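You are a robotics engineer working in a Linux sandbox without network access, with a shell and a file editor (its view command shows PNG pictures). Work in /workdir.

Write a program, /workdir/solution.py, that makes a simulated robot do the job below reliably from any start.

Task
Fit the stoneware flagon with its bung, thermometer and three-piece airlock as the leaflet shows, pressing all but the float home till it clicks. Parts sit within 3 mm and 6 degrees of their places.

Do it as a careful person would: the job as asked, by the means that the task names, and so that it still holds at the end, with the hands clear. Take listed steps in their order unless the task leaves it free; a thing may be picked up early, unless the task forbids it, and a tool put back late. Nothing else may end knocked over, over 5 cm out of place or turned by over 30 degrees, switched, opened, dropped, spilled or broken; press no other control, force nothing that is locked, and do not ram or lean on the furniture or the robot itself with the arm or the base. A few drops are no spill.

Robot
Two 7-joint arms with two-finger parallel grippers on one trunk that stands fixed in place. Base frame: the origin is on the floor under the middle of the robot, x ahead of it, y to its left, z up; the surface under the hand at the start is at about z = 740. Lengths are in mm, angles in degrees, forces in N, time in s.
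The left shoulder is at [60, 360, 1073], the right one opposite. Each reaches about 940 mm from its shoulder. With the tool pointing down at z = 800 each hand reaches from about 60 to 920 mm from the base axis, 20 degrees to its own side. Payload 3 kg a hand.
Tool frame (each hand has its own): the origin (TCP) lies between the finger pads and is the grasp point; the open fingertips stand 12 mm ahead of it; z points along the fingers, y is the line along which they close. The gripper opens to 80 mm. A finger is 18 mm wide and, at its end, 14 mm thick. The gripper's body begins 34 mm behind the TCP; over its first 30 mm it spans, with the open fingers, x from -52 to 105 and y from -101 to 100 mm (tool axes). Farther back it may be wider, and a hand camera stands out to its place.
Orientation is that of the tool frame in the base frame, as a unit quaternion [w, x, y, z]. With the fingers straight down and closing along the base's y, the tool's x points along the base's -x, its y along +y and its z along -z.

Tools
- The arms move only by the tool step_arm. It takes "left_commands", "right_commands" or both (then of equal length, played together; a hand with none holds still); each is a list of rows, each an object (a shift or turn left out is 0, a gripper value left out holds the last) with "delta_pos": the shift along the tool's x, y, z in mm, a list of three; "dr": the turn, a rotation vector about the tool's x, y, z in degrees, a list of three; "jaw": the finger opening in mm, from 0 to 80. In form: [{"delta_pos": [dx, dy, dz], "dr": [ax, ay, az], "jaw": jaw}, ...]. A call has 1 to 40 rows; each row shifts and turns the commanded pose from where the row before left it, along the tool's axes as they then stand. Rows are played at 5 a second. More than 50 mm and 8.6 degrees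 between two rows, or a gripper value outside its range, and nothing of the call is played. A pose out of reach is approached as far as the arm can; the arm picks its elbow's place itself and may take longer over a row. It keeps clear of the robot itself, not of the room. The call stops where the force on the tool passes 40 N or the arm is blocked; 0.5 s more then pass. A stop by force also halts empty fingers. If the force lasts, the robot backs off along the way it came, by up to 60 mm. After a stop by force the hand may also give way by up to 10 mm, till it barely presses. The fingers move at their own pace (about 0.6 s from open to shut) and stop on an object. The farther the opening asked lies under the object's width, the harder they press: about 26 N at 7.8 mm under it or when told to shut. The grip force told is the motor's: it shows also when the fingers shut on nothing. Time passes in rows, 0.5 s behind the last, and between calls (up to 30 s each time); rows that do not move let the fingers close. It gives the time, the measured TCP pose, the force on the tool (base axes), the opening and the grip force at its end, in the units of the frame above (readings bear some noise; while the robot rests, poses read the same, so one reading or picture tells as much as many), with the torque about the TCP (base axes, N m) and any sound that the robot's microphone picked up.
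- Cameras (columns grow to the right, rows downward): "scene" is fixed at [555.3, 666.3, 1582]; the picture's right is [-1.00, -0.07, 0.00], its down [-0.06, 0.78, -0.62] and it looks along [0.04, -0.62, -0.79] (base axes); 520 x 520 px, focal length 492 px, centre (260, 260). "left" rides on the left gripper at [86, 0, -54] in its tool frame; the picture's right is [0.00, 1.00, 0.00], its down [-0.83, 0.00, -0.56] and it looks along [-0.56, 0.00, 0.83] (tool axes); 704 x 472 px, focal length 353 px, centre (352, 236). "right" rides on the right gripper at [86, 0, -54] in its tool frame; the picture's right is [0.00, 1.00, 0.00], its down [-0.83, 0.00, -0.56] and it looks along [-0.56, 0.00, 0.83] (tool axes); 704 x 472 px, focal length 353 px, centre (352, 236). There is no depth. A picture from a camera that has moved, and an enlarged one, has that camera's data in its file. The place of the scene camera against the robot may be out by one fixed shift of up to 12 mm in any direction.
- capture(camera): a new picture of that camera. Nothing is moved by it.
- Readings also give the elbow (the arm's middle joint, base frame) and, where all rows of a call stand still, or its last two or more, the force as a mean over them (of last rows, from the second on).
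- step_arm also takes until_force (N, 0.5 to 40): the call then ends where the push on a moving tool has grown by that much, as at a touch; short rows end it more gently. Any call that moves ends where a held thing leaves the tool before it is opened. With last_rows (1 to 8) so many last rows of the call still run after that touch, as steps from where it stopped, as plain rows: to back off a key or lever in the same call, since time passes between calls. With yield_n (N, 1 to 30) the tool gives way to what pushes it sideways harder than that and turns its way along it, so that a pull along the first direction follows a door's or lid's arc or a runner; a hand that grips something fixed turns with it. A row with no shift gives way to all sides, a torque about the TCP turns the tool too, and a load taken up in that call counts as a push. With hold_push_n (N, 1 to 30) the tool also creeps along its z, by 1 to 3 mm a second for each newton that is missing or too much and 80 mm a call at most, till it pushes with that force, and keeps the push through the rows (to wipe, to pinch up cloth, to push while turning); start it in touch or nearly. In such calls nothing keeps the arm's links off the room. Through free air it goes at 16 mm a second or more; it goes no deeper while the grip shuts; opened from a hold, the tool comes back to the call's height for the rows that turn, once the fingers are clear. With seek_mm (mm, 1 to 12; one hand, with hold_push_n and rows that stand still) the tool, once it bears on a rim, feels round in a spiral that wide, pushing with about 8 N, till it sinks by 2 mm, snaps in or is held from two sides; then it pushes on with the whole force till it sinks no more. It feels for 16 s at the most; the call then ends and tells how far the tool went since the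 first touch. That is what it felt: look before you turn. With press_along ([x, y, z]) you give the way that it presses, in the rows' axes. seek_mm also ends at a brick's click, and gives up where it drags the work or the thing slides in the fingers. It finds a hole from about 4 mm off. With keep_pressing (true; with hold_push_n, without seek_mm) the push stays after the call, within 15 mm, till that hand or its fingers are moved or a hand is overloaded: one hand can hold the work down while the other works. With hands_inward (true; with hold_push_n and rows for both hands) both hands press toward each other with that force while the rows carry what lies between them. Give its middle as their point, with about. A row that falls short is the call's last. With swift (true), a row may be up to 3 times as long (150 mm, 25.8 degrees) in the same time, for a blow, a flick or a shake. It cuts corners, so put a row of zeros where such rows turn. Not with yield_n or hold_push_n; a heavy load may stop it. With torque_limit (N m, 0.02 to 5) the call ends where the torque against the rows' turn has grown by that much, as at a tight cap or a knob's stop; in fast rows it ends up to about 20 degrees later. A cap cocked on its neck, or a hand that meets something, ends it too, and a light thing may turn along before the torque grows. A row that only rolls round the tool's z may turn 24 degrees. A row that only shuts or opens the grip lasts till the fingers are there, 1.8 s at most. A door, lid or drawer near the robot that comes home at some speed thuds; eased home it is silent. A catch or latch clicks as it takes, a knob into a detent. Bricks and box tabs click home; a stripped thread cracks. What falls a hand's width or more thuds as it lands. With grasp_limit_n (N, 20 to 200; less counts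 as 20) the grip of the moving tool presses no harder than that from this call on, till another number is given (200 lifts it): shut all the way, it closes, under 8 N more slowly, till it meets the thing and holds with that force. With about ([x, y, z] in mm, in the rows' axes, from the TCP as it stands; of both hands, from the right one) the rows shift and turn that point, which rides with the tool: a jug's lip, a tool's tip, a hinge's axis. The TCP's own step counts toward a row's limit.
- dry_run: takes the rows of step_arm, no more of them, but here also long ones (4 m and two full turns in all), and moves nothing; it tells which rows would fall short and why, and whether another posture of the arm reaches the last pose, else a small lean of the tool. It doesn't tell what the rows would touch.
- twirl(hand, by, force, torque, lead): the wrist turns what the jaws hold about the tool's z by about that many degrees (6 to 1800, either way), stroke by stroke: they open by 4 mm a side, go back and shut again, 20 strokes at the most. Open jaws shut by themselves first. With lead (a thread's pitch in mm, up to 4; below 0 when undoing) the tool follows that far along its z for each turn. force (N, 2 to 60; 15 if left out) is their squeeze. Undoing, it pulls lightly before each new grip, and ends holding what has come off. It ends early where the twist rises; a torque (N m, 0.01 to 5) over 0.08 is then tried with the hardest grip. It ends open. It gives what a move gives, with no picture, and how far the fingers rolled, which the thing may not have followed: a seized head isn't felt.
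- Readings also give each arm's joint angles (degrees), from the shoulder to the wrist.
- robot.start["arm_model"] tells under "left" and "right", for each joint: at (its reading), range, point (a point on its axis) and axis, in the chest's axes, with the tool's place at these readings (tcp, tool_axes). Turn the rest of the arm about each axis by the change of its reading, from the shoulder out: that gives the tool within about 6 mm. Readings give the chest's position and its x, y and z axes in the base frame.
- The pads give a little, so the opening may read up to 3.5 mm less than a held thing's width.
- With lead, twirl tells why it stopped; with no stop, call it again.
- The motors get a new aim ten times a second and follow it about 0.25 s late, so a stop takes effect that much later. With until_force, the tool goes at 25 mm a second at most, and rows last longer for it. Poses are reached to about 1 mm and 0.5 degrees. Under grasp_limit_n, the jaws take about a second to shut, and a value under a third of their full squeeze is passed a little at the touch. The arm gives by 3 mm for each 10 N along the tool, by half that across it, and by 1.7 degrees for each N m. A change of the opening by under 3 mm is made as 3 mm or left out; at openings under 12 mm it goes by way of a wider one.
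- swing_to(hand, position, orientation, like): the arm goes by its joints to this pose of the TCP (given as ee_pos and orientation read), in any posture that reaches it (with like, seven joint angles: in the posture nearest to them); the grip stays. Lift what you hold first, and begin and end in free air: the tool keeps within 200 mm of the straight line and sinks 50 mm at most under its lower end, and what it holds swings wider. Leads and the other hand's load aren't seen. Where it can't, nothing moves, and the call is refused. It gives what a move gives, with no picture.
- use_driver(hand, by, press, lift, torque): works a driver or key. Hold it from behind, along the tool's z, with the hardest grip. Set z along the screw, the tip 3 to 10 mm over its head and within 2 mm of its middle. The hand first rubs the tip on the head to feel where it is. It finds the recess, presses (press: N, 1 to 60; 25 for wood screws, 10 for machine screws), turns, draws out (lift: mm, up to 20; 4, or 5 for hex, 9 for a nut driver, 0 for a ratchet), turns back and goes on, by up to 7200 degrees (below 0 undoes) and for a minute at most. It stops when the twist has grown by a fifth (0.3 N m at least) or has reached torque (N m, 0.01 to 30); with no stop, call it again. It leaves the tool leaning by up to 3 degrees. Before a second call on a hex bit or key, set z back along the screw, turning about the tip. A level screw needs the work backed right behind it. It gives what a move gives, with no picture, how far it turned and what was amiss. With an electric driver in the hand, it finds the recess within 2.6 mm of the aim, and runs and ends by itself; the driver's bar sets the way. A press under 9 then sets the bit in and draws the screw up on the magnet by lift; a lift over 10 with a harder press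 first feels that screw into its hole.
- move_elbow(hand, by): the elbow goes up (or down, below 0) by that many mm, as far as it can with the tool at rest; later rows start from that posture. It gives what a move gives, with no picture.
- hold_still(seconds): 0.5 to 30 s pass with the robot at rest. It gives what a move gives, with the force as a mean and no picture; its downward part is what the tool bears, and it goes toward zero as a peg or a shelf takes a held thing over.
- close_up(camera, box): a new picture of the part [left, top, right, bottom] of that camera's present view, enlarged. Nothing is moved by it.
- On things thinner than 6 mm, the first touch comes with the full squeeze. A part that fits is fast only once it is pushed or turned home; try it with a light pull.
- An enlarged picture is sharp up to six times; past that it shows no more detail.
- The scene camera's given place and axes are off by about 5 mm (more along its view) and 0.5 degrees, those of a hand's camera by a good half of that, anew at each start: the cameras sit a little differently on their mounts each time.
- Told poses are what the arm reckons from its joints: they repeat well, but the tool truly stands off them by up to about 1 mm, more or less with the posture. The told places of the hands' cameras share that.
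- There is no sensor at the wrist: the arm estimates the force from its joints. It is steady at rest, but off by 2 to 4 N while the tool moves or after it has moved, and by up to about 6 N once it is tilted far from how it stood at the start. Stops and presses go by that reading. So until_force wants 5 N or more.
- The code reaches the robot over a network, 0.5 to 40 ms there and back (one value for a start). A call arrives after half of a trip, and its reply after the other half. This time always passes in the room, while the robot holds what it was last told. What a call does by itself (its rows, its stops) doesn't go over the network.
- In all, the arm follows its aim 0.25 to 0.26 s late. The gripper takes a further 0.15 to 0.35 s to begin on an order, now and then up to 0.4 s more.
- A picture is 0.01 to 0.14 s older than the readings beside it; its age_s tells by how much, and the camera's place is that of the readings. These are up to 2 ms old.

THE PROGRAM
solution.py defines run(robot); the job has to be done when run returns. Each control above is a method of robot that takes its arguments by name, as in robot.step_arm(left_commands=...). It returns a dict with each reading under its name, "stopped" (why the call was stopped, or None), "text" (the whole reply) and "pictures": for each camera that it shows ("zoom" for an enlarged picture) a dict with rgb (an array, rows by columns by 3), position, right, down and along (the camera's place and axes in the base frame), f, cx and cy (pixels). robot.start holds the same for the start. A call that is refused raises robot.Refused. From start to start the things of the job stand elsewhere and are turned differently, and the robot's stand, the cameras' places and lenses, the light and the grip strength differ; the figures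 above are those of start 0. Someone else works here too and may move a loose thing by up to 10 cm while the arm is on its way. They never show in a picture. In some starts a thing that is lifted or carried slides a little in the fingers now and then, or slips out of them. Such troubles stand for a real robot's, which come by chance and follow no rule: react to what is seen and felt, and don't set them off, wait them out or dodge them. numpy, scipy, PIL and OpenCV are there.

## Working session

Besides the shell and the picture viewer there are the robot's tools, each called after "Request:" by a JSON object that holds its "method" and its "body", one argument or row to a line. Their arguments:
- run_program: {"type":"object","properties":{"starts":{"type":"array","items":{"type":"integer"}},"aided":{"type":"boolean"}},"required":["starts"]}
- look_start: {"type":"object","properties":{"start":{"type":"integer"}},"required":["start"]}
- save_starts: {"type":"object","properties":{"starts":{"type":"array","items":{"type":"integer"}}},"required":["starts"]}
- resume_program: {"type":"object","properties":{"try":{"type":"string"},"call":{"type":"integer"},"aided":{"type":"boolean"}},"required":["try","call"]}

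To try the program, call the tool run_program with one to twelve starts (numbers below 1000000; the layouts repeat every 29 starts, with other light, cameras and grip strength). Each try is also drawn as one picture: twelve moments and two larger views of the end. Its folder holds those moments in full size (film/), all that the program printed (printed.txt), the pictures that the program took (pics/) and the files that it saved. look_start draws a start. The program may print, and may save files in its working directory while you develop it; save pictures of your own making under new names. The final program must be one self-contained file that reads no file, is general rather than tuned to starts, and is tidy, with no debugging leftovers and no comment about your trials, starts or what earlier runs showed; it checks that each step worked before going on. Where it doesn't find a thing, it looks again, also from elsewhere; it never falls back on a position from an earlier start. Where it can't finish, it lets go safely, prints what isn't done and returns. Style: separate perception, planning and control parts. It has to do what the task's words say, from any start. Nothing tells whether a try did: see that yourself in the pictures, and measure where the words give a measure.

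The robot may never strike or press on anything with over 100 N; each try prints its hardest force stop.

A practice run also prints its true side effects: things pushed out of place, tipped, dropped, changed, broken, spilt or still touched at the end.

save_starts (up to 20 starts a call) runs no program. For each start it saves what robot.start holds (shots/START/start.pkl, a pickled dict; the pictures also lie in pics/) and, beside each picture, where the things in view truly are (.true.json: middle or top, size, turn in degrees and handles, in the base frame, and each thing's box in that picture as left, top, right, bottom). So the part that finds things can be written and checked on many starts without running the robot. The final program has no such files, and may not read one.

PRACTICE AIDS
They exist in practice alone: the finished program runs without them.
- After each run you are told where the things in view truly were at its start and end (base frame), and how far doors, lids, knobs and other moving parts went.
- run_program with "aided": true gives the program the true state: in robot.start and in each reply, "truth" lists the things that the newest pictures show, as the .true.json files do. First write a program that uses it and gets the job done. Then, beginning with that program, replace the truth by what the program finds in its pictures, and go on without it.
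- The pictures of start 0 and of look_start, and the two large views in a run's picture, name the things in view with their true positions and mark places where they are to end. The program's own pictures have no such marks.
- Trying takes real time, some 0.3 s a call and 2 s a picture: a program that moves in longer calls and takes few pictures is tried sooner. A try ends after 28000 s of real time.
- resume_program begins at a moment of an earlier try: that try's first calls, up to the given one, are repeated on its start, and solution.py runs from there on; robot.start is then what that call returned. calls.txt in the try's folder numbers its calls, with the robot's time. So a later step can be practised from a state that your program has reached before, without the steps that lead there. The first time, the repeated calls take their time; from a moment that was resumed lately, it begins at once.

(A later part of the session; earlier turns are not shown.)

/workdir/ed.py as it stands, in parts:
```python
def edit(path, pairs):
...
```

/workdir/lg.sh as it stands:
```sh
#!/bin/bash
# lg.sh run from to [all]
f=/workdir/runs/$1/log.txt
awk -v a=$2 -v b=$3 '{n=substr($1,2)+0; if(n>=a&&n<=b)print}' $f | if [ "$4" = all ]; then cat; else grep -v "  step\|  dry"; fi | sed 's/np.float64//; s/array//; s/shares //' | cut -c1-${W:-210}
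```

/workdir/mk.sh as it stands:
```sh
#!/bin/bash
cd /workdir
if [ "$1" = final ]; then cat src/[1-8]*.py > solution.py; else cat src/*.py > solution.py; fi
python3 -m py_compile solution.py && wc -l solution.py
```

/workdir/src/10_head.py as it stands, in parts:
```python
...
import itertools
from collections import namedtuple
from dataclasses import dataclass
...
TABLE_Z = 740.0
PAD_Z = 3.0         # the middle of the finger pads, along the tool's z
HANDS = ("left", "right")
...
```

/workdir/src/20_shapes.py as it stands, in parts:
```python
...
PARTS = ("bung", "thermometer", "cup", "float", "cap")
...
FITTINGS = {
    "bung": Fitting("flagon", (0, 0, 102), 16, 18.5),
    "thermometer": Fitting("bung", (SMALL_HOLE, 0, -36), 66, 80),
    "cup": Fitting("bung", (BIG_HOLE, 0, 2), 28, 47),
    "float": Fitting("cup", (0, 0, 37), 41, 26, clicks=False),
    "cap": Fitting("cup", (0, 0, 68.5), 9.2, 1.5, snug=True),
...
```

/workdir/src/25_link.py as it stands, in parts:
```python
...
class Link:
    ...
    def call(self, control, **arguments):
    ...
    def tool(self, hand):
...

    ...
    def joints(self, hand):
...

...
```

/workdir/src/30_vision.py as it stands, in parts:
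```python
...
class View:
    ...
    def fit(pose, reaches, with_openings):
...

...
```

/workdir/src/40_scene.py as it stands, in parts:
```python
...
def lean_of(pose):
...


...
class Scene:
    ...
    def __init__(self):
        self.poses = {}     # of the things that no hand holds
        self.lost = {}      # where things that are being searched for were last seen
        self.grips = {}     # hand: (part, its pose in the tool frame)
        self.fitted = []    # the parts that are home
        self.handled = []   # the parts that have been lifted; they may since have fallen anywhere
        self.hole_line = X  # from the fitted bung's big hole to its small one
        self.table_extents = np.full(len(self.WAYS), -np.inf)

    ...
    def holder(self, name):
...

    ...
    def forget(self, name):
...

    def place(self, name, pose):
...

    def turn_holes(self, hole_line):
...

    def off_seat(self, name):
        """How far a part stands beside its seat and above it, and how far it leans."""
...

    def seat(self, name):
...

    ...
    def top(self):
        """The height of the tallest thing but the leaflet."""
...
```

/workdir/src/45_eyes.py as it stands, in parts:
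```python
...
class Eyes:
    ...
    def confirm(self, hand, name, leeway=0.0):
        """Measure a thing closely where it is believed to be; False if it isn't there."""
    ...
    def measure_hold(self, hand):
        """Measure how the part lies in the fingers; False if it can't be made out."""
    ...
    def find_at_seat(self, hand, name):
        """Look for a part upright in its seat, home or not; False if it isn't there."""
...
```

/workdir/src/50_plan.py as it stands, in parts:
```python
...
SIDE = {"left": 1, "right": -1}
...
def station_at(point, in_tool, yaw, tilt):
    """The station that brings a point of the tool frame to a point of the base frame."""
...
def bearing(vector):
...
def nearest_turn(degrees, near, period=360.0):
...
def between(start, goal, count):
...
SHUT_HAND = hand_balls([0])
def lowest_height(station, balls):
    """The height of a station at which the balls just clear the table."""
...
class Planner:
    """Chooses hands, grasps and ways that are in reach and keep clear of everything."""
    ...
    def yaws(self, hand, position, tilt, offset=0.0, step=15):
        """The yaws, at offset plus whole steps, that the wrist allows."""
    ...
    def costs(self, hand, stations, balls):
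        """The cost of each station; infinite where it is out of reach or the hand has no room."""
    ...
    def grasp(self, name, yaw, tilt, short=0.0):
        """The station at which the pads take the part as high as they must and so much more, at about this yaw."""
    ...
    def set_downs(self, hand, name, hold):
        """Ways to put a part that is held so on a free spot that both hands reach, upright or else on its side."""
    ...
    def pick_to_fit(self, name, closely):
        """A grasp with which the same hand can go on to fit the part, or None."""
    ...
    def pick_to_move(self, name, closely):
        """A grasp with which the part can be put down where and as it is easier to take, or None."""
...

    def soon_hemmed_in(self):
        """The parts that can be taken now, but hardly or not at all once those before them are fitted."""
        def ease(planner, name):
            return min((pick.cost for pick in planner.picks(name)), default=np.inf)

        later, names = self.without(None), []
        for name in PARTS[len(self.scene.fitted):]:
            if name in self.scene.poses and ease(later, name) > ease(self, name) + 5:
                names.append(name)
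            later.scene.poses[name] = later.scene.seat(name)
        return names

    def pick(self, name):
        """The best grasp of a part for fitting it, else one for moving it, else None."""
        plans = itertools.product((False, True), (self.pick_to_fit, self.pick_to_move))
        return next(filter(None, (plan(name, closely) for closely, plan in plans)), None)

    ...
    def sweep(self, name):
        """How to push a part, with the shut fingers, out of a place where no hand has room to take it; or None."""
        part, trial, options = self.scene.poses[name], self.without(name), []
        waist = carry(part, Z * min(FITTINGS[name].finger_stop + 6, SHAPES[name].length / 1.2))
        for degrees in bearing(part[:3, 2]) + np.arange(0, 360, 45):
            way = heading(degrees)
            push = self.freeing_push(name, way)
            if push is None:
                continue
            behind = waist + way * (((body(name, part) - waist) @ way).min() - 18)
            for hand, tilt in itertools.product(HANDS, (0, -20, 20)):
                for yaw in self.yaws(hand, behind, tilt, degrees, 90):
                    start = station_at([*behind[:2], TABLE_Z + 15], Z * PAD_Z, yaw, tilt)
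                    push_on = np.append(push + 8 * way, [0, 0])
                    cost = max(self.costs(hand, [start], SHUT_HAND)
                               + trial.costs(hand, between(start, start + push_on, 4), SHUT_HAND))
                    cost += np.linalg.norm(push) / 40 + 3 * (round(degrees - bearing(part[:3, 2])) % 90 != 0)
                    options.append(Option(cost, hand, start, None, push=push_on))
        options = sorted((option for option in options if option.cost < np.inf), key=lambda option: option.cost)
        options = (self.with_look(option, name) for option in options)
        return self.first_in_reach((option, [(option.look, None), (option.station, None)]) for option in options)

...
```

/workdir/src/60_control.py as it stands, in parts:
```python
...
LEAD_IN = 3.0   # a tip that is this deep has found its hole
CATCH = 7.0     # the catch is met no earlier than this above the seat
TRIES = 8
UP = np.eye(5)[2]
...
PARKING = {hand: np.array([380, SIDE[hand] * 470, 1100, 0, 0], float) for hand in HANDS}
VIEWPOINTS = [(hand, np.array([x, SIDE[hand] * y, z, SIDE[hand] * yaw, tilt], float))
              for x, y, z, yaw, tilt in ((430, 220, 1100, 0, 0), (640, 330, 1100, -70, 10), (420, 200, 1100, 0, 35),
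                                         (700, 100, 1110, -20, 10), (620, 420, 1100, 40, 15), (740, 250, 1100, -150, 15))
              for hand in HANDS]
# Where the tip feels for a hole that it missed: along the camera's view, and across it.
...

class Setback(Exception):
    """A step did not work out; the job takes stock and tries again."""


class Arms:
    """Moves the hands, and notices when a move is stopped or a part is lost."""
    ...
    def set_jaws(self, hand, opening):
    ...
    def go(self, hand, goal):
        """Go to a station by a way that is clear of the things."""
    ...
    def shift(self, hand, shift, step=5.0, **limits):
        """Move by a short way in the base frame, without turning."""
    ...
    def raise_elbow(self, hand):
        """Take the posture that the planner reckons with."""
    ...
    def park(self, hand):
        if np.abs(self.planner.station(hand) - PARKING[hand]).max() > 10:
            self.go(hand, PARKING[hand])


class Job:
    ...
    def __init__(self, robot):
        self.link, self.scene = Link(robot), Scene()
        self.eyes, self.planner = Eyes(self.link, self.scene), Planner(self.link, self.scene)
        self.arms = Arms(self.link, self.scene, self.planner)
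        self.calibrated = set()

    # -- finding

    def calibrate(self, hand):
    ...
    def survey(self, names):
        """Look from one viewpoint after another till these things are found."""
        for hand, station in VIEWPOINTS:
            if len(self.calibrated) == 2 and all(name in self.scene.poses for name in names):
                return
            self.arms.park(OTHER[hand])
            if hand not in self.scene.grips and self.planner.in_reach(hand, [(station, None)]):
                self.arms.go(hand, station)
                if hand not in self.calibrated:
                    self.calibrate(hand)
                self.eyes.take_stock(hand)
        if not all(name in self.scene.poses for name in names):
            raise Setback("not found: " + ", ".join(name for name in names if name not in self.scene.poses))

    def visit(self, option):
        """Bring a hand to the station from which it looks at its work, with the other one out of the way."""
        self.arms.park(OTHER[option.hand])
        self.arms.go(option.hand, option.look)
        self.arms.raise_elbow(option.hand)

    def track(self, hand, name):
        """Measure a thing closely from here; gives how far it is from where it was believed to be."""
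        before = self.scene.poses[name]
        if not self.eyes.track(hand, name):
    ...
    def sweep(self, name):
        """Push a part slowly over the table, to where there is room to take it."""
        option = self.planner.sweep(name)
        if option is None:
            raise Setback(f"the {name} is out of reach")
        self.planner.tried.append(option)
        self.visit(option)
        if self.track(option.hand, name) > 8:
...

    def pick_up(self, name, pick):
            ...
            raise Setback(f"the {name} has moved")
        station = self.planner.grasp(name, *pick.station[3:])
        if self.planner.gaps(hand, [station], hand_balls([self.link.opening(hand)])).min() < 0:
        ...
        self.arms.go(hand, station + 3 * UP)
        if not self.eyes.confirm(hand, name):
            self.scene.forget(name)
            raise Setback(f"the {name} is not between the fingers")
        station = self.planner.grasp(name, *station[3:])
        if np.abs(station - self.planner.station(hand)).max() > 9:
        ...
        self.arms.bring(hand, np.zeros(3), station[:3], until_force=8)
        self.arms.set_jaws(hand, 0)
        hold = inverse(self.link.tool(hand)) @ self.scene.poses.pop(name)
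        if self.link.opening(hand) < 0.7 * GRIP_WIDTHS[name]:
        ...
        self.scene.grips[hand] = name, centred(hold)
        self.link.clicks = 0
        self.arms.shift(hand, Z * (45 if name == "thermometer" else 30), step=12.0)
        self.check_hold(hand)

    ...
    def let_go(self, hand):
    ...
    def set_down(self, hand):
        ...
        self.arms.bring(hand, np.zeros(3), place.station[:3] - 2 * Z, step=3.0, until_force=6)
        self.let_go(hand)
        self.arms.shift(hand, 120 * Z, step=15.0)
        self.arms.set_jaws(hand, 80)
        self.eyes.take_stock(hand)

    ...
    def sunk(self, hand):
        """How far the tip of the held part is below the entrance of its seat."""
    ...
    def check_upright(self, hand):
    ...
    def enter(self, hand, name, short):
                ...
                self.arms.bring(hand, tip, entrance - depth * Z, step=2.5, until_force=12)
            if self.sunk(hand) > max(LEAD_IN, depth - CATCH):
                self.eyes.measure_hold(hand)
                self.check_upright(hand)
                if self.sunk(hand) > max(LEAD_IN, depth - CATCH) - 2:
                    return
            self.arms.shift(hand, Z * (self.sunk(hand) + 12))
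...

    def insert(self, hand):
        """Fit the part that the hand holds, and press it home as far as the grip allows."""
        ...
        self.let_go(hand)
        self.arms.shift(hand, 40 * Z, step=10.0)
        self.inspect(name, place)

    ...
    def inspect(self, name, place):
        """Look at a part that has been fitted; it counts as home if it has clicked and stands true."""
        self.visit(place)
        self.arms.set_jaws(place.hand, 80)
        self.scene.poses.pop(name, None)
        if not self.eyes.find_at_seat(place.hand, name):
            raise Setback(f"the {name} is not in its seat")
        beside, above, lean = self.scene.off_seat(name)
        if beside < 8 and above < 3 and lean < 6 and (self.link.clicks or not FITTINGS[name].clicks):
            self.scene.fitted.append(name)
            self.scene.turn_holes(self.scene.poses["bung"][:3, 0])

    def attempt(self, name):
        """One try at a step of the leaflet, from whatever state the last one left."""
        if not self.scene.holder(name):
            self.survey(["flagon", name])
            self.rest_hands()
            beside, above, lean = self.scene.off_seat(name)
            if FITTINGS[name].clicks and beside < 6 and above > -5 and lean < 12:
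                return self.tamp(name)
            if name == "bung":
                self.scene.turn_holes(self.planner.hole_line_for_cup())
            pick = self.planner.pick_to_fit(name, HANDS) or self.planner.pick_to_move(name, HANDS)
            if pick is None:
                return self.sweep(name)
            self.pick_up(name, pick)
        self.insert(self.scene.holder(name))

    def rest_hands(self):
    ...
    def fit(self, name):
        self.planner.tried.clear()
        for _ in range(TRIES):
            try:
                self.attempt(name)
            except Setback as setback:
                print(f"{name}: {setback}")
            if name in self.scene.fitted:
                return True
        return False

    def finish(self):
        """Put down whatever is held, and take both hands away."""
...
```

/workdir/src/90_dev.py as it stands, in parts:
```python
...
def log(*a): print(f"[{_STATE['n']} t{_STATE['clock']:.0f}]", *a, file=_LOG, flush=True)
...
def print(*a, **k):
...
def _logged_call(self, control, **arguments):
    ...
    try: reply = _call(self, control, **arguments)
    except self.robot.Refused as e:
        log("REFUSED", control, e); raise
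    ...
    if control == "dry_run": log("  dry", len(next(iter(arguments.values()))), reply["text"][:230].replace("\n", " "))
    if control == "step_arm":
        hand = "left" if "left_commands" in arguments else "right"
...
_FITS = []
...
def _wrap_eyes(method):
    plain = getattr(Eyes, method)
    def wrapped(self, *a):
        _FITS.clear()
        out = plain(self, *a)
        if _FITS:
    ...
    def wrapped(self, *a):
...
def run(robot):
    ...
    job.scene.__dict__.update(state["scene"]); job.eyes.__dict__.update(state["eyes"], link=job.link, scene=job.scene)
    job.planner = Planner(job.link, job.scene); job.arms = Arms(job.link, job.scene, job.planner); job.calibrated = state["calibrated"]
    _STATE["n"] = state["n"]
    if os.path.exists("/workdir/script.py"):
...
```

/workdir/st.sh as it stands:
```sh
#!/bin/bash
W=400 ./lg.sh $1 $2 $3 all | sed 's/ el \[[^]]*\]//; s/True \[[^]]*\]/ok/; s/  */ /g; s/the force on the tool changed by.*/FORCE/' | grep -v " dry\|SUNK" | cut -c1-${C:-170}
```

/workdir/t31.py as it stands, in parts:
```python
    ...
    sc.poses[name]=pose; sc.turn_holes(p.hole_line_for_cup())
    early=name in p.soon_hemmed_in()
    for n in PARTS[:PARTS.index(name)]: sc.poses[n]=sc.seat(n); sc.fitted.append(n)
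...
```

```bash
cd /workdir && python3 - <<'E'
from ed import *
between('50_plan.py','    def soon_hemmed_in(self):','    def pick(self, name):','')
edit('50_plan.py',[
('''            for hand, tilt in itertools.product(HANDS, (0, -20, 20)):
                for yaw in self.yaws(hand, behind, tilt, degrees, 90):
                    start = station_at([*behind[:2], TABLE_Z + 15], Z * PAD_Z, yaw, tilt)
                    push_on = np.append(push + 8 * way, [0, 0])
                    cost = max(self.costs(hand, [start], SHUT_HAND)
                               + trial.costs(hand, between(start, start + push_on, 4), SHUT_HAND))
                    cost += np.linalg.norm(push) / 40 + 3 * (round(degrees - bearing(part[:3, 2])) % 90 != 0)
''','''            for hand, tilt in itertools.product(HANDS, (0, -12, -24, -35, 20, 40, 55)):
                for yaw in self.yaws(hand, behind, tilt, degrees, 30):
                    start = station_at([*behind[:2], TABLE_Z + 15], Z * PAD_Z, yaw, tilt)
                    start[2] = max(start[2], lowest_height(start, SHUT_HAND))
                    push_on = np.append(push + 8 * way, [0, 0])
                    cost = self.costs(hand, [start], SHUT_HAND)[0]
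                    if cost < np.inf:
                        cost = max(cost, *trial.costs(hand, between(start, start + push_on, 4), SHUT_HAND))
                    cost += np.linalg.norm(push) / 40 + 3 * (round(degrees - bearing(part[:3, 2])) % 90 != 0)
                    cost += 2 * (round(yaw - degrees) % 90 != 0)
'''),
])
edit('60_control.py',[
('''class Setback(Exception):
    """A step did not work out; the job takes stock and tries again."""


''',''),
('TRIES = 8','TRIES = 16'),
('''VIEWPOINTS = [(hand, np.array([x, SIDE[hand] * y, z, SIDE[hand] * yaw, tilt], float))
              for x, y, z, yaw, tilt in ((430, 220, 1100, 0, 0), (640, 330, 1100, -70, 10), (420, 200, 1100, 0, 35),
                                         (700, 100, 1110, -20, 10), (620, 420, 1100, 40, 15), (740, 250, 1100, -150, 15))
              for hand in HANDS]''','''VIEWPOINTS = [(hand, np.array([x, SIDE[hand] * y, 1100, SIDE[hand] * yaw, tilt], float))
              for x, y, yaw, tilt in ((430, 220, 0, 0), (640, 330, -70, 10), (420, 200, 0, 35),
                                      (700, 100, -20, 10), (620, 420, 40, 15), (740, 250, -150, 15))
              for hand in HANDS]
EASY_POSTURE = [-19, -40, 0, 150, 0, 70, -19]   # joint angles at the parking station'''),
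('''        if np.abs(self.planner.station(hand) - PARKING[hand]).max() > 10:
            self.go(hand, PARKING[hand])
''','''        if np.abs(self.planner.station(hand) - PARKING[hand]).max() < 10:
            return
        try:
            self.go(hand, PARKING[hand])
        except Setback:
            if self.link.tool(hand)[2, 3] < self.scene.top() + 70:
                raise
            self.link.call("swing_to", hand=hand, position=PARKING[hand][:3].tolist(), orientation=[0, 0, 1, 0],
                           like=EASY_POSTURE)
        if abs(self.link.joints(hand)[2]) > 18:
            self.raise_elbow(hand)
'''),
('''        self.calibrated = set()

''','''        self.calibrated = set()
        self.viewed = Counter()     # how often the present step has used each viewpoint

'''),
('''        """Look from one viewpoint after another till these things are found."""
        for hand, station in VIEWPOINTS:
            if len(self.calibrated) == 2 and all(name in self.scene.poses for name in names):
                return
''','''        """Look from one viewpoint after another, the fresh ones first, till these things are found."""
        for index in sorted(range(len(VIEWPOINTS)), key=self.viewed.__getitem__):
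            if len(self.calibrated) == 2 and all(name in self.scene.poses for name in names):
                return
            hand, station = VIEWPOINTS[index]
            self.viewed[index] += 1
'''),
('''        self.arms.go(option.hand, option.look)
        self.arms.raise_elbow(option.hand)
''','''        self.arms.go(option.hand, option.look)
        if abs(self.link.joints(option.hand)[0]) > 110:     # the shoulder has wound itself up
            self.arms.park(option.hand)
            self.arms.go(option.hand, option.look)
        self.arms.raise_elbow(option.hand)
'''),
('''        if option is None:
            raise Setback(f"the {name} is out of reach")
''','''        if option is None:
            self.scene.forget(name)
            raise Setback(f"the {name} is out of reach")
'''),
('station = self.planner.grasp(name, *pick.station[3:])','station = self.planner.grasp(name, *pick.station[3:], pick.short)'),
('station = self.planner.grasp(name, *station[3:])','station = self.planner.grasp(name, *station[3:], pick.short)'),
('''        if not self.eyes.confirm(hand, name):
            self.scene.forget(name)''','''        if not self.eyes.confirm(hand, name, leeway=0.15):
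            self.scene.forget(name)'''),
('''        self.link.clicks = 0
        self.arms.shift(hand, Z * (45''','''        self.link.clicks = 0
        self.arms.shift(hand, Z * (45'''),
('''        self.arms.set_jaws(hand, 0)
        hold = inverse''','''        self.scene.handled.add(name)
        self.arms.set_jaws(hand, 0)
        hold = inverse'''),
('''            if self.sunk(hand) > max(LEAD_IN, depth - CATCH):
                self.eyes.measure_hold(hand)
                self.check_upright(hand)
''','''            if self.sunk(hand) > max(LEAD_IN, depth - CATCH):
                if FITTINGS[name].clicks:
                    self.eyes.measure_hold(hand)
                    self.check_upright(hand)
'''),
('''        """Look at a part that has been fitted; it counts as home if it has clicked and stands true."""
        self.visit(place)
        self.arms.set_jaws(place.hand, 80)
        self.scene.poses.pop(name, None)
        if not self.eyes.find_at_seat(place.hand, name):
            raise Setback(f"the {name} is not in its seat")
        beside, above, lean = self.scene.off_seat(name)
        if beside < 8 and above < 3 and lean < 6 and (self.link.clicks or not FITTINGS[name].clicks):
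            self.scene.fitted.append(name)
            self.scene.turn_holes(self.scene.poses["bung"][:3, 0])
''','''        """Step back from a part that has been fitted, and look at it."""
        self.scene.place(name, self.scene.seat(name))
        self.scene.forget(name)
        self.arms.shift(place.hand, 40 * Z, step=10.0)
        self.visit(place)
        self.arms.set_jaws(place.hand, 80)
        if not self.eyes.find_at_seat(place.hand, name):
            raise Setback(f"the {name} is not in its seat")
        self.accept(name)

    def accept(self, name):
        """A part counts as home if it has clicked and is seen to stand true."""
        beside, above, lean = self.scene.off_seat(name)
        if beside < 8 and abs(above) < 4 and lean < 6 and (self.link.clicks or not FITTINGS[name].clicks):
            self.scene.fitted.append(name)
            self.scene.turn_holes(self.scene.poses["bung"][:3, 0])
        return name in self.scene.fitted
'''),
('''        self.let_go(hand)
        self.arms.shift(hand, 40 * Z, step=10.0)
        self.inspect(name, place)''','''        self.let_go(hand)
        self.inspect(name, place)'''),
('''        self.arms.shift(hand, 40 * Z, step=10.0)
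        self.inspect(name, place)''','''        self.inspect(name, place)'''),
('''            self.survey(["flagon", name])
            self.rest_hands()
''','''            self.survey(["flagon", name])
            if self.accept(name):
                return None
            self.rest_hands()
'''),
('''            pick = self.planner.pick_to_fit(name, HANDS) or self.planner.pick_to_move(name, HANDS)
''','''            pick = self.planner.pick(name)
'''),
('''        self.insert(self.scene.holder(name))''','''        return self.insert(self.scene.holder(name))'''),
('''        self.planner.tried.clear()
        for _ in range(TRIES):
            try:
                self.attempt(name)
            except Setback as setback:
''','''        self.planner.tried.clear()
        self.viewed.clear()
        self.link.clicks = 0
        for _ in range(TRIES):
            try:
                self.attempt(name)
            except Setback as setback:
'''),
])
edit('10_head.py',[('from collections import namedtuple','from collections import Counter, namedtuple')])
edit('40_scene.py',[('self.handled = []   # the parts that have been lifted; they may since have fallen anywhere','self.handled = set()    # the parts that have been gripped; they may since have fallen anywhere')])
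edit('90_dev.py',[
('''    except self.robot.Refused as e:''','''    except Setback as e:'''),
('''    def wrapped(self, *a):
        _FITS.clear()
        out = plain(self, *a)''','''    def wrapped(self, *a, **k):
        _FITS.clear(); t0 = time.time()
        out = plain(self, *a, **k)
        if time.time() - t0 > 5: log("SLOW", method, a[1:], round(time.time() - t0))'''),
('''job.calibrated = state["calibrated"]
''','''job.calibrated = state["calibrated"]; job.viewed = Counter()
    if "wall_levels" in state["scene"]:
        job.scene.table_extents[:] = 1500; job.scene.table_extents[:21] = job.scene.wall_levels; job.scene.table_extents[53] = -300
        job.scene.handled = {n for n in PARTS if n not in job.scene.poses}
'''),
('''    if control == "step_arm":''','''    if control in ("move_elbow", "swing_to"): log("  " + control, arguments["hand"][0], np.round(reply[arguments["hand"] + "_joint angles"]).astype(int))
    if control == "step_arm":'''),
])
E
sed -i 's/    early=name in p.soon_hemmed_in()/    early=False/' t31.py; ./mk.sh; (python3 t31.py 1 70 > v/mc1.txt 2>&1 & python3 t31.py 2 70 > v/mc2.txt 2>&1; wait); cat v/mc1.txt v/mc2.txt | grep -v "move "; ls runs/024_start15/state*
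```

```text
2051 solution.py
cup sweep  [723. -43.] [-76. -94.] 1.2
float NONE  [684.  63.] [129.  14.] 6.9
cap NONE  [722. -22.] [124.  21.] 8.8
float NONE  [741. 118.] [103.  22.] 8.6
cup sweep  [644.  18.] [-130.  -52.] 1.0
cup NONE  [684.  63.] [158. -54.] 0.8
cup sweep  [567. 176.] [-100.  -21.] 0.8
cap NONE  [ 699. -140.] [98. 69.] 7.4
Counter({('fit', False): 56, ('move', False): 6, ('NONE', False): 5, ('sweep', False): 3})
cup sweep  [732.  64.] [ 45. 109.] 1.1
cup NONE  [681.  77.] [126. -94.] 1.0
cap NONE  [723. -43.] [110.  30.] 7.6
cap NONE  [644.  18.] [113.   9.] 5.0
cap fit-close  [723. -43.] [ -24. -106.] 1.9
cup NONE  [723. -43.] [96. 79.] 0.7
cap fit-close  [681.  77.] [112. -62.] 1.9
float fit-close  [735.  57.] [72. 76.] 1.8
cup sweep  [644.  18.] [106. 127.] 1.3
Counter({('fit', False): 59, ('NONE', False): 4, ('fit-close', False): 3, ('move', False): 2, ('sweep', False): 2})
runs/024_start15/state0031_bung.pkl
runs/024_start15/state0041_bung.pkl
runs/024_start15/state0092_thermometer.pkl
runs/024_start15/state0141_cup.pkl
runs/024_start15/state0158_cup.pkl
runs/024_start15/state0176_cup.pkl
runs/024_start15/state0200_cup.pkl
runs/024_start15/state0223_cup.pkl
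runs/024_start15/state0304_cup.pkl
runs/024_start15/state0387_cup.pkl
runs/024_start15/state0473_cup.pkl
```

```bash
cd /workdir && cp runs/024_start15/state0223_cup.pkl resume.pkl
```

```text
(no output)
```

Request:
{"method": "resume_program", "body": {
  "try": "024_start15",
  "call": 223,
  "aided": true
}}

```text
start 15: the program ran to its end; ended at 635 s after 209 calls; force stops 0; side effects: none; picture: runs/028_start15/film.png
truly, at the start (base frame, mm): stoneware flagon middle [739.0, 117.0, 799.0], turned -10.0 degrees; airlock float middle [570.0, 275.0, 759.0], turned -30.0 degrees; two-hole bung middle [487.0, 89.0, 755.0], turned -112.0 degrees; thermometer middle [722.0, -130.0, 800.0], turned -95.0 degrees; airlock cup middle [625.0, -145.0, 756.0], turned -145.0 degrees; airlock cap middle [516.0, 421.0, 747.0], turned 99.0 degrees; leaflet middle [835.0, 442.0, 873.0], turned -98.0 degrees; oak block middle [724.0, -93.0, 758.0], turned -95.0 degrees
truly, at the end (base frame, mm): stoneware flagon middle [739.0, 117.0, 799.0], turned -10.0 degrees; airlock float middle [730.0, 112.0, 900.0], turned -2.0 degrees; two-hole bung middle [739.0, 117.0, 857.0], turned 30.0 degrees; thermometer middle [753.0, 126.0, 863.0], turned -94.0 degrees; airlock cup middle [728.0, 111.0, 883.0], turned -105.0 degrees; airlock cap middle [728.0, 111.0, 919.0], turned 173.0 degrees
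cap: the cap slipped out of the fingers
cap: the cap slipped out of the fingers
['cup', 'float', 'cap']
```

```bash
cd /workdir && python3 sm.py '028_*' | cut -c1-300; ./lg.sh 028_start15 223 260 | cut -c1-200; grep SLOW runs/028_start15/log.txt
```

```text
028_start15 
  cup@223 h0 seat0.1 fit:r y104 t-28 θ86 GONE-cap@241 hold0.58@249 place:r y-105 t86 θ85 +snap h4 seat0.73 
  float@291 fit:l y0 t0 θ0 place:l y30 t1 θ1 s17 h3 seat0.79 
  cap@333 fit:l y30 t15 θ15 place:l y45 t15 θ15 +thud «the cap slipped out of the fingers» 
  cap@351 pick_to_fit:NONE move:l y45 t55 θ-125 place_held:NONE set_down:l y-99 t-34 θ-124 +thud «the cap slipped out of the fingers» 
  cap@381 fit:l y-15 t15 θ15 place:l y45 t15 θ15 +snap h4 seat0.97 «['cup', 'float', 'cap']»
[223 t0] ATTEMPT cup
[231 t316] search cup False [0.13, 0.33, 0.1] n 186 [ 712.8 -181.2  756.1] ERR [ 16.8  -1.2 -13.9] tilt 96.1/114 
[232 t316] find_at_seat cup False [0.05, 0.1, 0.1, 0.08, 0.07, 0.08, 0.06] n 262 [729.3 111.  903.7] ERR [ 33.3 291.  133.7] tilt 1.7/114 off seat [ 0.4  0.4 20.9]
[233 t316] SLOW search ('cup', True) 27
[233 t316] search cup True [0.48, 0.28, 0.28, 0.48, 0.33, 0.82] n 247 [ 698.  -179.   769.8] ERR [ 2.   1.  -0.2] tilt 113.9/114 
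[236 t342] PLAN pick_to_fit ('cup', False) ((2.2), 'right', ([ 702.3, -196.1,  765.3,  104.2,  -28. ]), 'theta', 86, 'short', 0) 0.5s
[239 t351]   move_elbow r [  10   35   -5   96   33   58 -119]
[241 t352] GONE cap ERR [-0.   0.8 -0.5] tilt 0.0/0
[241 t352] forget cap
[242 t352] confirm cup True [0.75] n 315 [ 695.9 -179.6  770.5] ERR [-0.1  0.4  0.5] tilt 113.7/114 
[245 t360] confirm cup True [0.54] n 311 [ 696.1 -179.4  770.1] ERR [0.1 0.6 0.1] tilt 113.7/114 
[249 t363] measure_hold cup True [0.58, 0.58, 0.56, 0.57, 0.26, 0.25, 0.26] n 300 [ 696.3 -179.4  799.9] ERR [ 0.3  0.6 -0.1] tilt 113.4/114 pad [ 0.8  0.1 55.9] tip [-55.8   0.3   6.6] tilt 85.5 roll
[250 t363] PLAN place_held ('right',) ((6.6), 'right', ([ 728. ,  108.6,  900.1, -105. ,   85.5]), 'theta', 85, 'short', 0) 1.0s
[256 t384]   move_elbow r [ 35  34 -17 105  98  52  52]
[258 t384] search cap False [0.34] n 186 [770.5 390.8 759. ] ERR [254.5 -30.2  12. ] tilt 101.1/0 
[259 t384] confirm flagon True [0.64] n 202 [738.7 116.4 799. ] ERR [-0.3 -0.6 -0. ] tilt 0.0/0 holes 30.5 true 30.0 ERR [-0.3 -0.6 -0. ] tilt 0.0/0
[260 t384] measure_hold cup True [0.69, 0.22, 0.24, 0.18, 0.23, 0.23, 0.21] n 313 [688.4 -38.3 898. ] ERR [ 0.4 -0.3 -1. ] tilt 25.8/26 pad [ 1.4  0.3 56.8] tip [-56.7   0.2   6. ] tilt 85.6 roll 0.0
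[233 t316] SLOW search ('cup', True) 27
```

View /workdir/runs/028_start15/film.png

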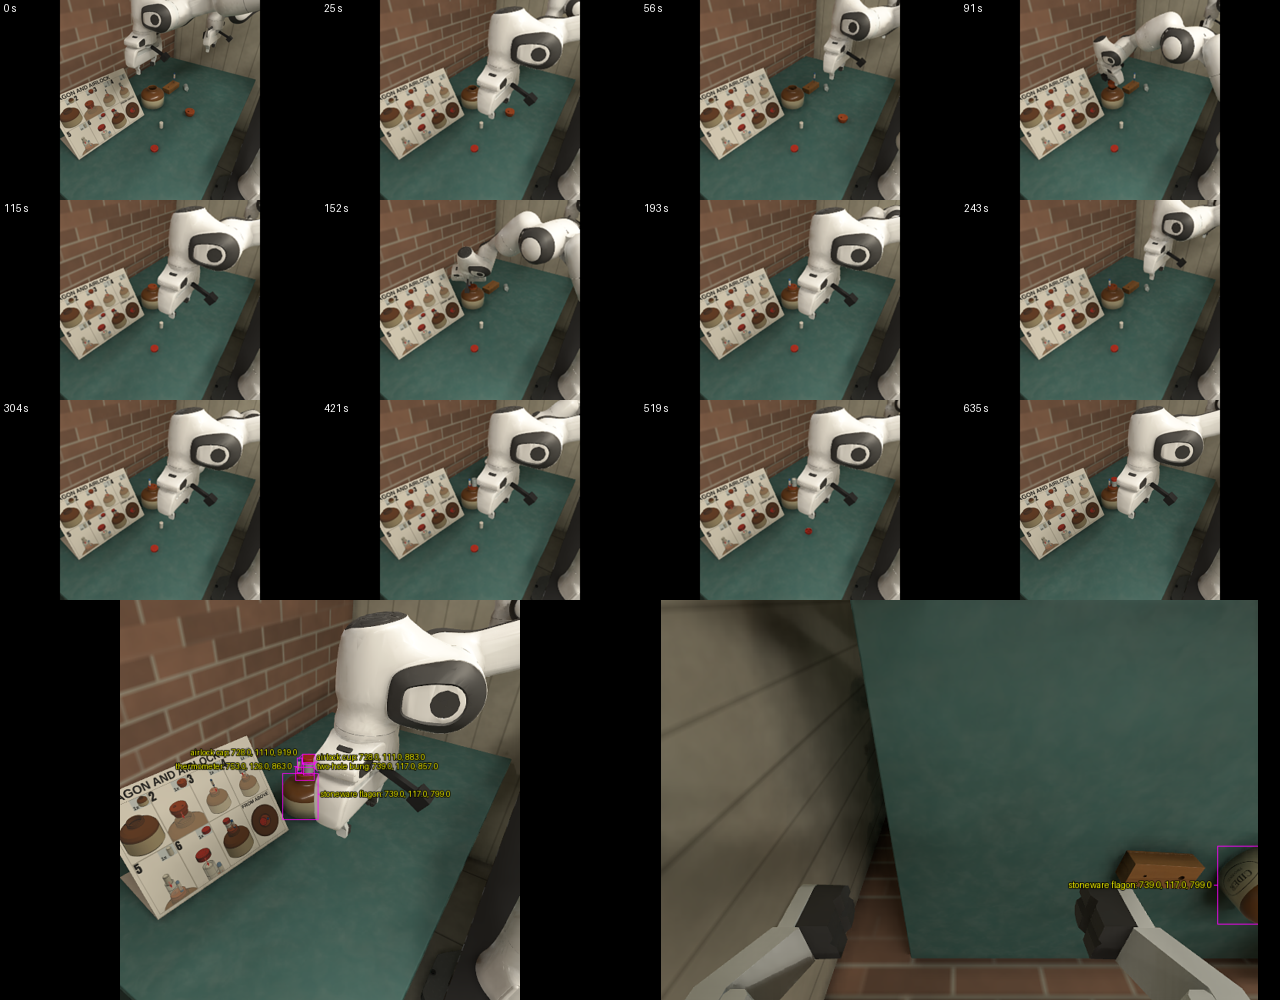

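```bash
cd /workdir && C=190 ./st.sh 028_start15 312 381 | cut -c1-190; sed -n '345,352p' runs/028_start15/calls.txt | cut -c1-250
```

```text
[312 t454] PLAN place_held ('left',) ((9.5), 'left', ([729.5, 111.1, 935.7, 30. , 1.1]), 'theta', 1, 'short', 17.22) 0.6s
[313 t457] step l 9 [570.6 276. 974.7] F [ 0.3 0.1 -0.7] w 20.2 J [ 7 2 2 132 0 46 10] 
[314 t460] step l 13 [ 761.5 128.9 1071.3] F [-0.7 -0.3 -0.4] w 20.2 J [16 38 2 63 -1 80 48] 
[315 t461] move_elbow l [16 38 2 63 -1 80 48]
[317 t461] confirm flagon ok n 426 [739.2 117.6 799. ] ERR [0.2 0.6 0. ] tilt 0.0/0 holes 30.4 true 30.0 ERR [0.2 0.6 0. ] tilt 0.0/0
[318 t461] measure_hold float ok n 138 [ 760. 127.8 1052.8] ERR [-0. -0.2 0.8] tilt 1.3/1 pad [-2.2 -0.2 34.6] tip [ 0.9 -0.1 37.7] tilt 2.1 roll -0.2
[319 t463] step l 3 [ 731.1 113.2 1071.1] F [ 0.6 -0.2 1.1] w 20.2 J [17 33 3 72 0 77 50] 
[320 t464] step l 6 [730.8 113.1 979.8] F [ 0.6 -2. 1.4] w 20.2 J [18 35 3 81 0 65 50] 
[321 t464] confirm flagon ok n 290 [739.2 117.7 799. ] ERR [0.2 0.7 0. ] tilt 0.0/0 holes 30.5 true 30.0 ERR [0.2 0.7 0. ] tilt 0.0/0
[322 t464] measure_hold float ok n 137 [729. 112.3 961.5] ERR [-0. 0.3 0.5] tilt 0.5/2 pad [-1.7 0.2 34.3] tip [ 0.7 0.2 37.4] tilt 1.7 roll -0.0
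[323 t466] step l 2 [730.6 112.2 971.3] F [ 0.6 -0.8 0.9] w 20.2 J [18 36 3 82 0 64 50] 
[324 t467] step l 1 [730.4 112.1 966.4] F [ 0.3 -1.9 0.4] w 20.2 J [18 36 3 82 0 63 50] 
[325 t467] step l 1 [730.6 112.1 961.9] F [ 0.8 -1.4 0.4] w 20.2 J [18 36 3 82 0 63 50] 
[326 t470] step l 11 [730.9 112.3 935.6] F [-1. -2.3 1. ] w 20.2 J [18 38 3 83 -1 60 50] 
[327 t472] step l 3 [730.8 112.4 935.6] F [-1.1 -2.2 1.1] w 31.2 J [18 38 3 83 -1 60 50] 
[327 t472] forget float
[328 t473] step l 5 [731.3 112.8 976.1] F [ 2. -0.7 -0.5] w 31.2 J [18 36 3 81 0 64 50] 
[329 t475] step l 5 [ 730.8 111.9 1069.9] F [-0.4 0. -0.9] w 31.2 J [18 32 3 72 0 76 50] 
[330 t476] step l 3 [ 762.5 130.3 1071.3] F [-1.7 -0.1 -0.4] w 31.2 J [17 38 2 62 0 80 48] 
[331 t477] move_elbow l [17 38 2 62 0 80 48]
[332 t479] step l 3 [ 762.5 130.4 1071.4] F [-1.9 -0.3 -0.5] w 80.1 J [17 38 2 62 0 80 48] 
[333 t479] find_at_seat float ok n 162 [730. 111.9 900. ] ERR [-0. -0.1 -0. ] tilt 1.8/0 off seat [ 1.1 0.3 -0. ]
[333 t479] ATTEMPT cap
[334 t483] step l 19 [ 379.8 469.3 1101.4] F [ 1.3 -1.2 0.3] w 80.1 J [ -2 -41 -14 150 -10 70 -9] 
[335 t483] PLAN pick_to_fit ('cap', False) ((2.5), 'left', ([516.5, 421.6, 755.4, 30. , 15. ]), 'theta', 15, 'short', 0) 0.7s
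[336 t486] step l 9 [544.4 436.6 951. ] F [-1.7 -2.4 -0.1] w 80.1 J [ 1 7 -12 126 7 61 14] 
[337 t490] step l 4 [544.8 438.2 878.9] F [-0.1 -2.9 0.5] w 80.1 J [ 0 15 -11 128 10 52 12] 
[338 t490] move_elbow l [ 0 15 -11 128 10 52 12]
[339 t492] step l 3 [544.9 438.3 879.1] F [-0.1 -2.8 0.5] w 58.1 J [ 0 15 -11 128 10 52 12] 
[341 t492] confirm cap ok n 514 [516.3 421.4 746.5] ERR [ 0.3 0.4 -0.5] tilt 0.0/0 
[342 t493] step l 3 [516.9 421.7 878.5] F [-1.5 -2.1 0.7] w 58.1 J [ 2 11 -11 135 10 49 14] 
[343 t499] step l 6 [516.7 421.2 758.7] F [ 1.7 -4. -0.5] w 58.1 J [ 0 28 -7 132 16 35 9] 
[344 t499] confirm cap ok n 515 [516. 421.3 746.5] ERR [-0. 0.3 -0.5] tilt 0.0/0 
[345 t500] step l 1 [516.7 421.4 755.8] F [ 1. -3.3 -0.5] w 58.1 J [ 0 28 -7 132 16 35 9] 
[346 t501] step l 3 [516.5 421.6 755.9] F [ 0.6 -2.8 -1. ] w 37.2 J [ 0 28 -7 132 16 35 9] 
[347 t502] step l 3 [516.7 421.9 785.3] F [-0.9 0. -2. ] w 37.2 J [ 0 24 -8 134 14 38 10] 
[348 t502] measure_hold cap ok n 490 [516.4 421.7 776.4] ERR [0.4 0.7 0.4] tilt 0.2/0 pad [-0.4 -0.1 12.5] tip [-3.6 -0.1 15. ] tilt 15.0 roll 0.1
[349 t502] PLAN place_held ('left',) ((5.3), 'left', ([729.1, 111.9, 927.9, 45. , 15. ]), 'theta', 15, 'short', 0.0) 0.6s
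[350 t505] step l 9 [516.8 422.8 952.8] F [ 0.2 -0.2 -2.6] w 37.2 J [ 1 2 -11 132 7 60 16] 
[351 t508] step l 19 [634.1 306.1 999.1] F [-2.2 -0.4 -1. ] w 0.0 J [ 7 16 -5 107 11 70 34] ['heard: thud', 'stopped in row 10 (left hand): the held thing left the tool; the commanded pose i
[351 t508] PRINT cap: the cap slipped out of the fingers
[351 t508] ATTEMPT cap
[353 t510] step l 10 [ 430.3 220.4 1099.2] F [ 0.8 -1.3 -0.7] w 0.0 J [ 17 -28 3 142 2 66 19] 
[355 t510] search cap ok n 369 [517.9 284.3 746.5] 
[356 t514] step l 10 [ 379.3 470. 1100.1] F [ 0.8 -1. -1. ] w 0.0 J [ 3 -42 -19 150 -13 70 -7] 
[357 t515] move_elbow l [ -6 -40 -11 151 -7 69 -12]
[358 t516] move_elbow l [ -6 -40 -11 151 -8 69 -12]
[359 t517] step l 3 [ 379.4 469.7 1100.2] F [ 0.5 0.1 -0.7] w 79.6 J [ -6 -40 -11 151 -8 69 -12] 
[359 t517] PLAN pick_to_fit ('cap', False) None 0.4s
[360 t517] PLAN pick_to_move ('cap', False) ((4.4), 'left', ([519.7, 286. , 757. , 45. , 55. ]), 'theta', -125, 'short', 0) 2.6s
[361 t524] step l 19 [597.1 362.6 952.1] F [-0.7 -0.4 0.4] w 79.6 J [ -8 7 8 128 -1 44 91] 
[362 t527] step l 12 [595.9 362.7 952.3] F [-0.1 -0.6 -3. ] w 79.6 J [-25 17 10 120 53 72 44] 
[363 t529] step l 10 [596.2 362.7 952.2] F [-1.7 -1.5 -3. ] w 79.6 J [-22 35 14 92 22 101 32] 
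[364 t535] step l 6 [596.1 363.1 826.3] F [-0.4 -1.1 0.2] w 79.6 J [-20 47 12 91 20 90 28] 
[365 t536] move_elbow l [-20 47 12 91 20 90 28]
[366 t538] step l 3 [596.1 363. 826.2] F [-0.5 -1. 0.2] w 57.6 J [-20 47 12 91 20 90 28] 
[368 t538] confirm cap ok n 369 [518.1 284. 746.5] 
[369 t540] step l 6 [595.9 363.8 952.4] F [-3.4 -0.8 -2.4] w 57.6 J [-22 35 13 92 23 101 32] 
[370 t541] step l 5 [519.6 285.5 952.2] F [-0.7 -1.4 -0.6] w 57.6 J [-19 21 16 114 28 91 31] 
[371 t550] step l 8 [519.4 284.2 760.1] F [ 2.4 -2. -1.4] w 57.6 J [-17 44 14 110 25 73 25] 
[372 t550] confirm cap ok n 332 [517.9 284. 746.4] 
[373 t550] step l 1 [520. 286.2 756.9] F [ 1.3 -3.2 -1.9] w 57.6 J [-17 44 14 110 25 73 24] 
[374 t552] step l 3 [519.9 286.1 757.1] F [ 0.5 -3.1 -2.2] w 36.7 J [-17 44 14 110 25 73 25] 
[375 t554] step l 3 [519.4 286.1 786.7] F [ 1.1 -0.5 -3.6] w 36.7 J [-18 40 15 112 25 75 25] 
[376 t554] measure_hold cap ok n 303 [517.6 284.4 775.3] ERR [-0.4 0.4 -0.7] tilt 179.4/180 pad [-0.1 0.1 -3.2] tip [-2.6 0. 4.9] tilt -124.3 roll 0.2
[376 t554] PLAN place_held ('left',) None 0.0s
[377 t554] PLAN set_down_held ('left',) ((4.5), 'left', ([500. , 0. , 762.5, -99.3, -34.3]), 'theta', -124, 'short', 0.0) 0.6s
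[378 t557] step l 10 [519.7 286.2 964.2] F [-0.9 -0.7 -3.9] w 36.7 J [-20 20 16 114 28 92 32] 
[379 t559] step l 8 [519.5 286.5 962.8] F [-0.8 -1.6 -2.6] w 36.7 J [-22 7 14 133 54 73 40] 
[380 t562] step l 12 [519.4 285.7 963.8] F [ 0. -2.1 1.3] w 36.5 J [-15 -6 24 142 3 43 88] 
[381 t567] step l 37 [506.2 78.7 963.5] F [-0.9 0.7 1. ] w 0.0 J [ 9 0 25 145 30 13 -43] ['heard: thud', 'stopped in row 25 (left hand): the held thing left the tool; the commanded pose is n
[381 t567] PRINT cap: the cap slipped out of the fingers
[381 t567] ATTEMPT cap
345 499.5 s step_arm
346 501.1 s step_arm
347 502.2 s step_arm
348 502.2 s close_up
349 502.9 s dry_run
350 505.2 s step_arm
351 507.6 s step_arm
352 507.7 s dry_run
```

```bash
cd /workdir && cp runs/024_start14/state0030_bung.pkl resume.pkl && cat > script.py <<'E'
g = Planner.set_downs.__globals__
orig = g['upright_tilt']
def flip(name):
    g['upright_tilt'] = lambda hold: nearest_turn(orig(hold)+180, 0)
    for _ in range(4):
        try:
            job.survey([name]); job.rest_hands()
            print("FLIP", name, round(lean_of(job.scene.poses[name])))
            if lean_of(job.scene.poses[name]) > 170: break
            pick = job.planner.pick_to_move(name, True); job.pick_up(name, pick); job.set_down(pick.hand)
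        except Setback as e: print("FLIP", e)
    g['upright_tilt'] = orig
for name in PARTS:
    if name != "thermometer": flip(name)
    if not job.fit(name): break
job.finish(); print(job.scene.fitted)
E
./mk.sh
```

```text
2051 solution.py
```

Request:
{"method": "resume_program", "body": {
  "try": "024_start14",
  "call": 30,
  "aided": true
}}

```text
start 14: the program ran to its end; ended at 3716 s after 1559 calls; force stops 0; side effects: none; picture: runs/029_start14/film.png
truly, at the start (base frame, mm): stoneware flagon middle [730.0, 64.0, 799.0], turned -128.0 degrees; airlock float middle [707.0, 236.0, 759.0], turned -171.0 degrees; two-hole bung middle [575.0, 161.0, 755.0], turned -171.0 degrees; thermometer middle [753.0, -292.0, 800.0], turned -104.0 degrees; airlock cup middle [550.0, -207.0, 756.0], turned -8.0 degrees; airlock cap middle [783.0, 341.0, 747.0], turned 32.0 degrees; oak block middle [762.0, -256.0, 758.0], turned -104.0 degrees
truly, at the end (base frame, mm): stoneware flagon middle [727.0, 61.0, 799.0], turned -130.0 degrees; airlock cap middle [559.0, -59.0, 746.0], turned -23.0 degrees
FLIP bung 0
FLIP bung 0
FLIP the bung is not between the fingers
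FLIP bung 0
FLIP bung 0
FLIP the bung is not between the fingers
FLIP cup 90
FLIP cup 91
FLIP cup 91
FLIP cup 90
FLIP float 0
FLIP float 90
FLIP float 91
FLIP float 91
FLIP cap 0
FLIP the cap is not between the fingers
FLIP cap 0
FLIP the cap is not between the fingers
FLIP cap 0
FLIP cap 180
cap: the cap is not where it was
cap: the cap is not where it was
cap: the cap does not go in
cap: the cap does not go in
cap: the cap does not go in
cap: the cap does not go in
cap: the cap does not go in
cap: the cap does not go in
cap: the cap does not go in
cap: the cap does not go in
cap: the cap does not go in
cap: the cap does not go in
cap: the cap does not go in
cap: the cap does not go in
cap: the cap does not go in
['bung', 'thermometer', 'cup', 'float']
```

```bash
cd /workdir && ./lg.sh 029_start14 30 100 | cut -c1-230 | grep -v move_elbow
```

```text
[31 t32] PRINT FLIP bung 0
[32 t32] PLAN pick_to_move ('bung', True) ((3.5), 'right', ([574.7, 161.7, 773.5,   0. , -35. ]), 'theta', 145, 'short', 0) 4.8s
[39 t45] confirm bung True [0.88] n 312 [574.4 161.7 754.9] ERR [-0.6  0.7 -0.1] tilt 0.0/0 
[43 t52] confirm bung True [0.66] n 323 [575.3 161.4 755. ] ERR [0.3 0.4 0. ] tilt 0.1/0 
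[47 t56] measure_hold bung True [0.74, 0.65, 0.75, 0.67, 0.75, 0.43, 0.44] n 324 [573.1 161.3 784.9] ERR [-1.9  0.3 -0.1] tilt 0.5/0 pad [-2.   0.3 30.9] tip [19.7  0.5 26.9] tilt 144.3 roll -0.2
[48 t56] PLAN set_down_held ('right',) ((5.1), 'right', ([500. ,   0. , 769.7, -20.7,  54.3]), 'theta', 144, 'short', 0.0) 0.7s
[60 t80] search bung True [0.91, 0.27, 0.25, 0.31] n 246 [448.4  20.7 754.9] ERR [-0.6  0.7 -0.1] tilt 0.0/0 
[63 t90] PRINT FLIP bung 0
[64 t90] PLAN pick_to_move ('bung', True) ((3.6), 'right', ([446.7,  20.9, 773.4,  -7.5, -35. ]), 'theta', 145, 'short', 0) 5.0s
[71 t102] confirm bung True [0.84] n 311 [448.2  21.2 754.9] ERR [-0.8  1.2 -0.1] tilt 0.0/0 
[75 t110] confirm bung False [0.0] n 324 [448.2  21.2 754.9] ERR [ 62.2 -61.8  -0.1] tilt 0.0/0 
[75 t110] forget bung
[75 t110] PRINT FLIP the bung is not between the fingers
[84 t122] search bung True [0.99, 0.53, 0.3, 0.35] n 246 [386.8  83.2 755. ] ERR [0.8 0.2 0. ] tilt 0.0/0 
[85 t126] PRINT FLIP bung 0
[86 t126] PLAN pick_to_move ('bung', True) ((3.6), 'right', ([385.1,  83.2, 773.5,   0. , -35. ]), 'theta', 145, 'short', 0) 5.0s
[93 t138] confirm bung True [0.85] n 310 [386.2  83.9 755.1] ERR [0.2 0.9 0.1] tilt 0.0/0 
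[97 t146] confirm bung True [0.45] n 324 [387.2  83.9 755.2] ERR [1.2 0.9 0.2] tilt 0.0/0 
```

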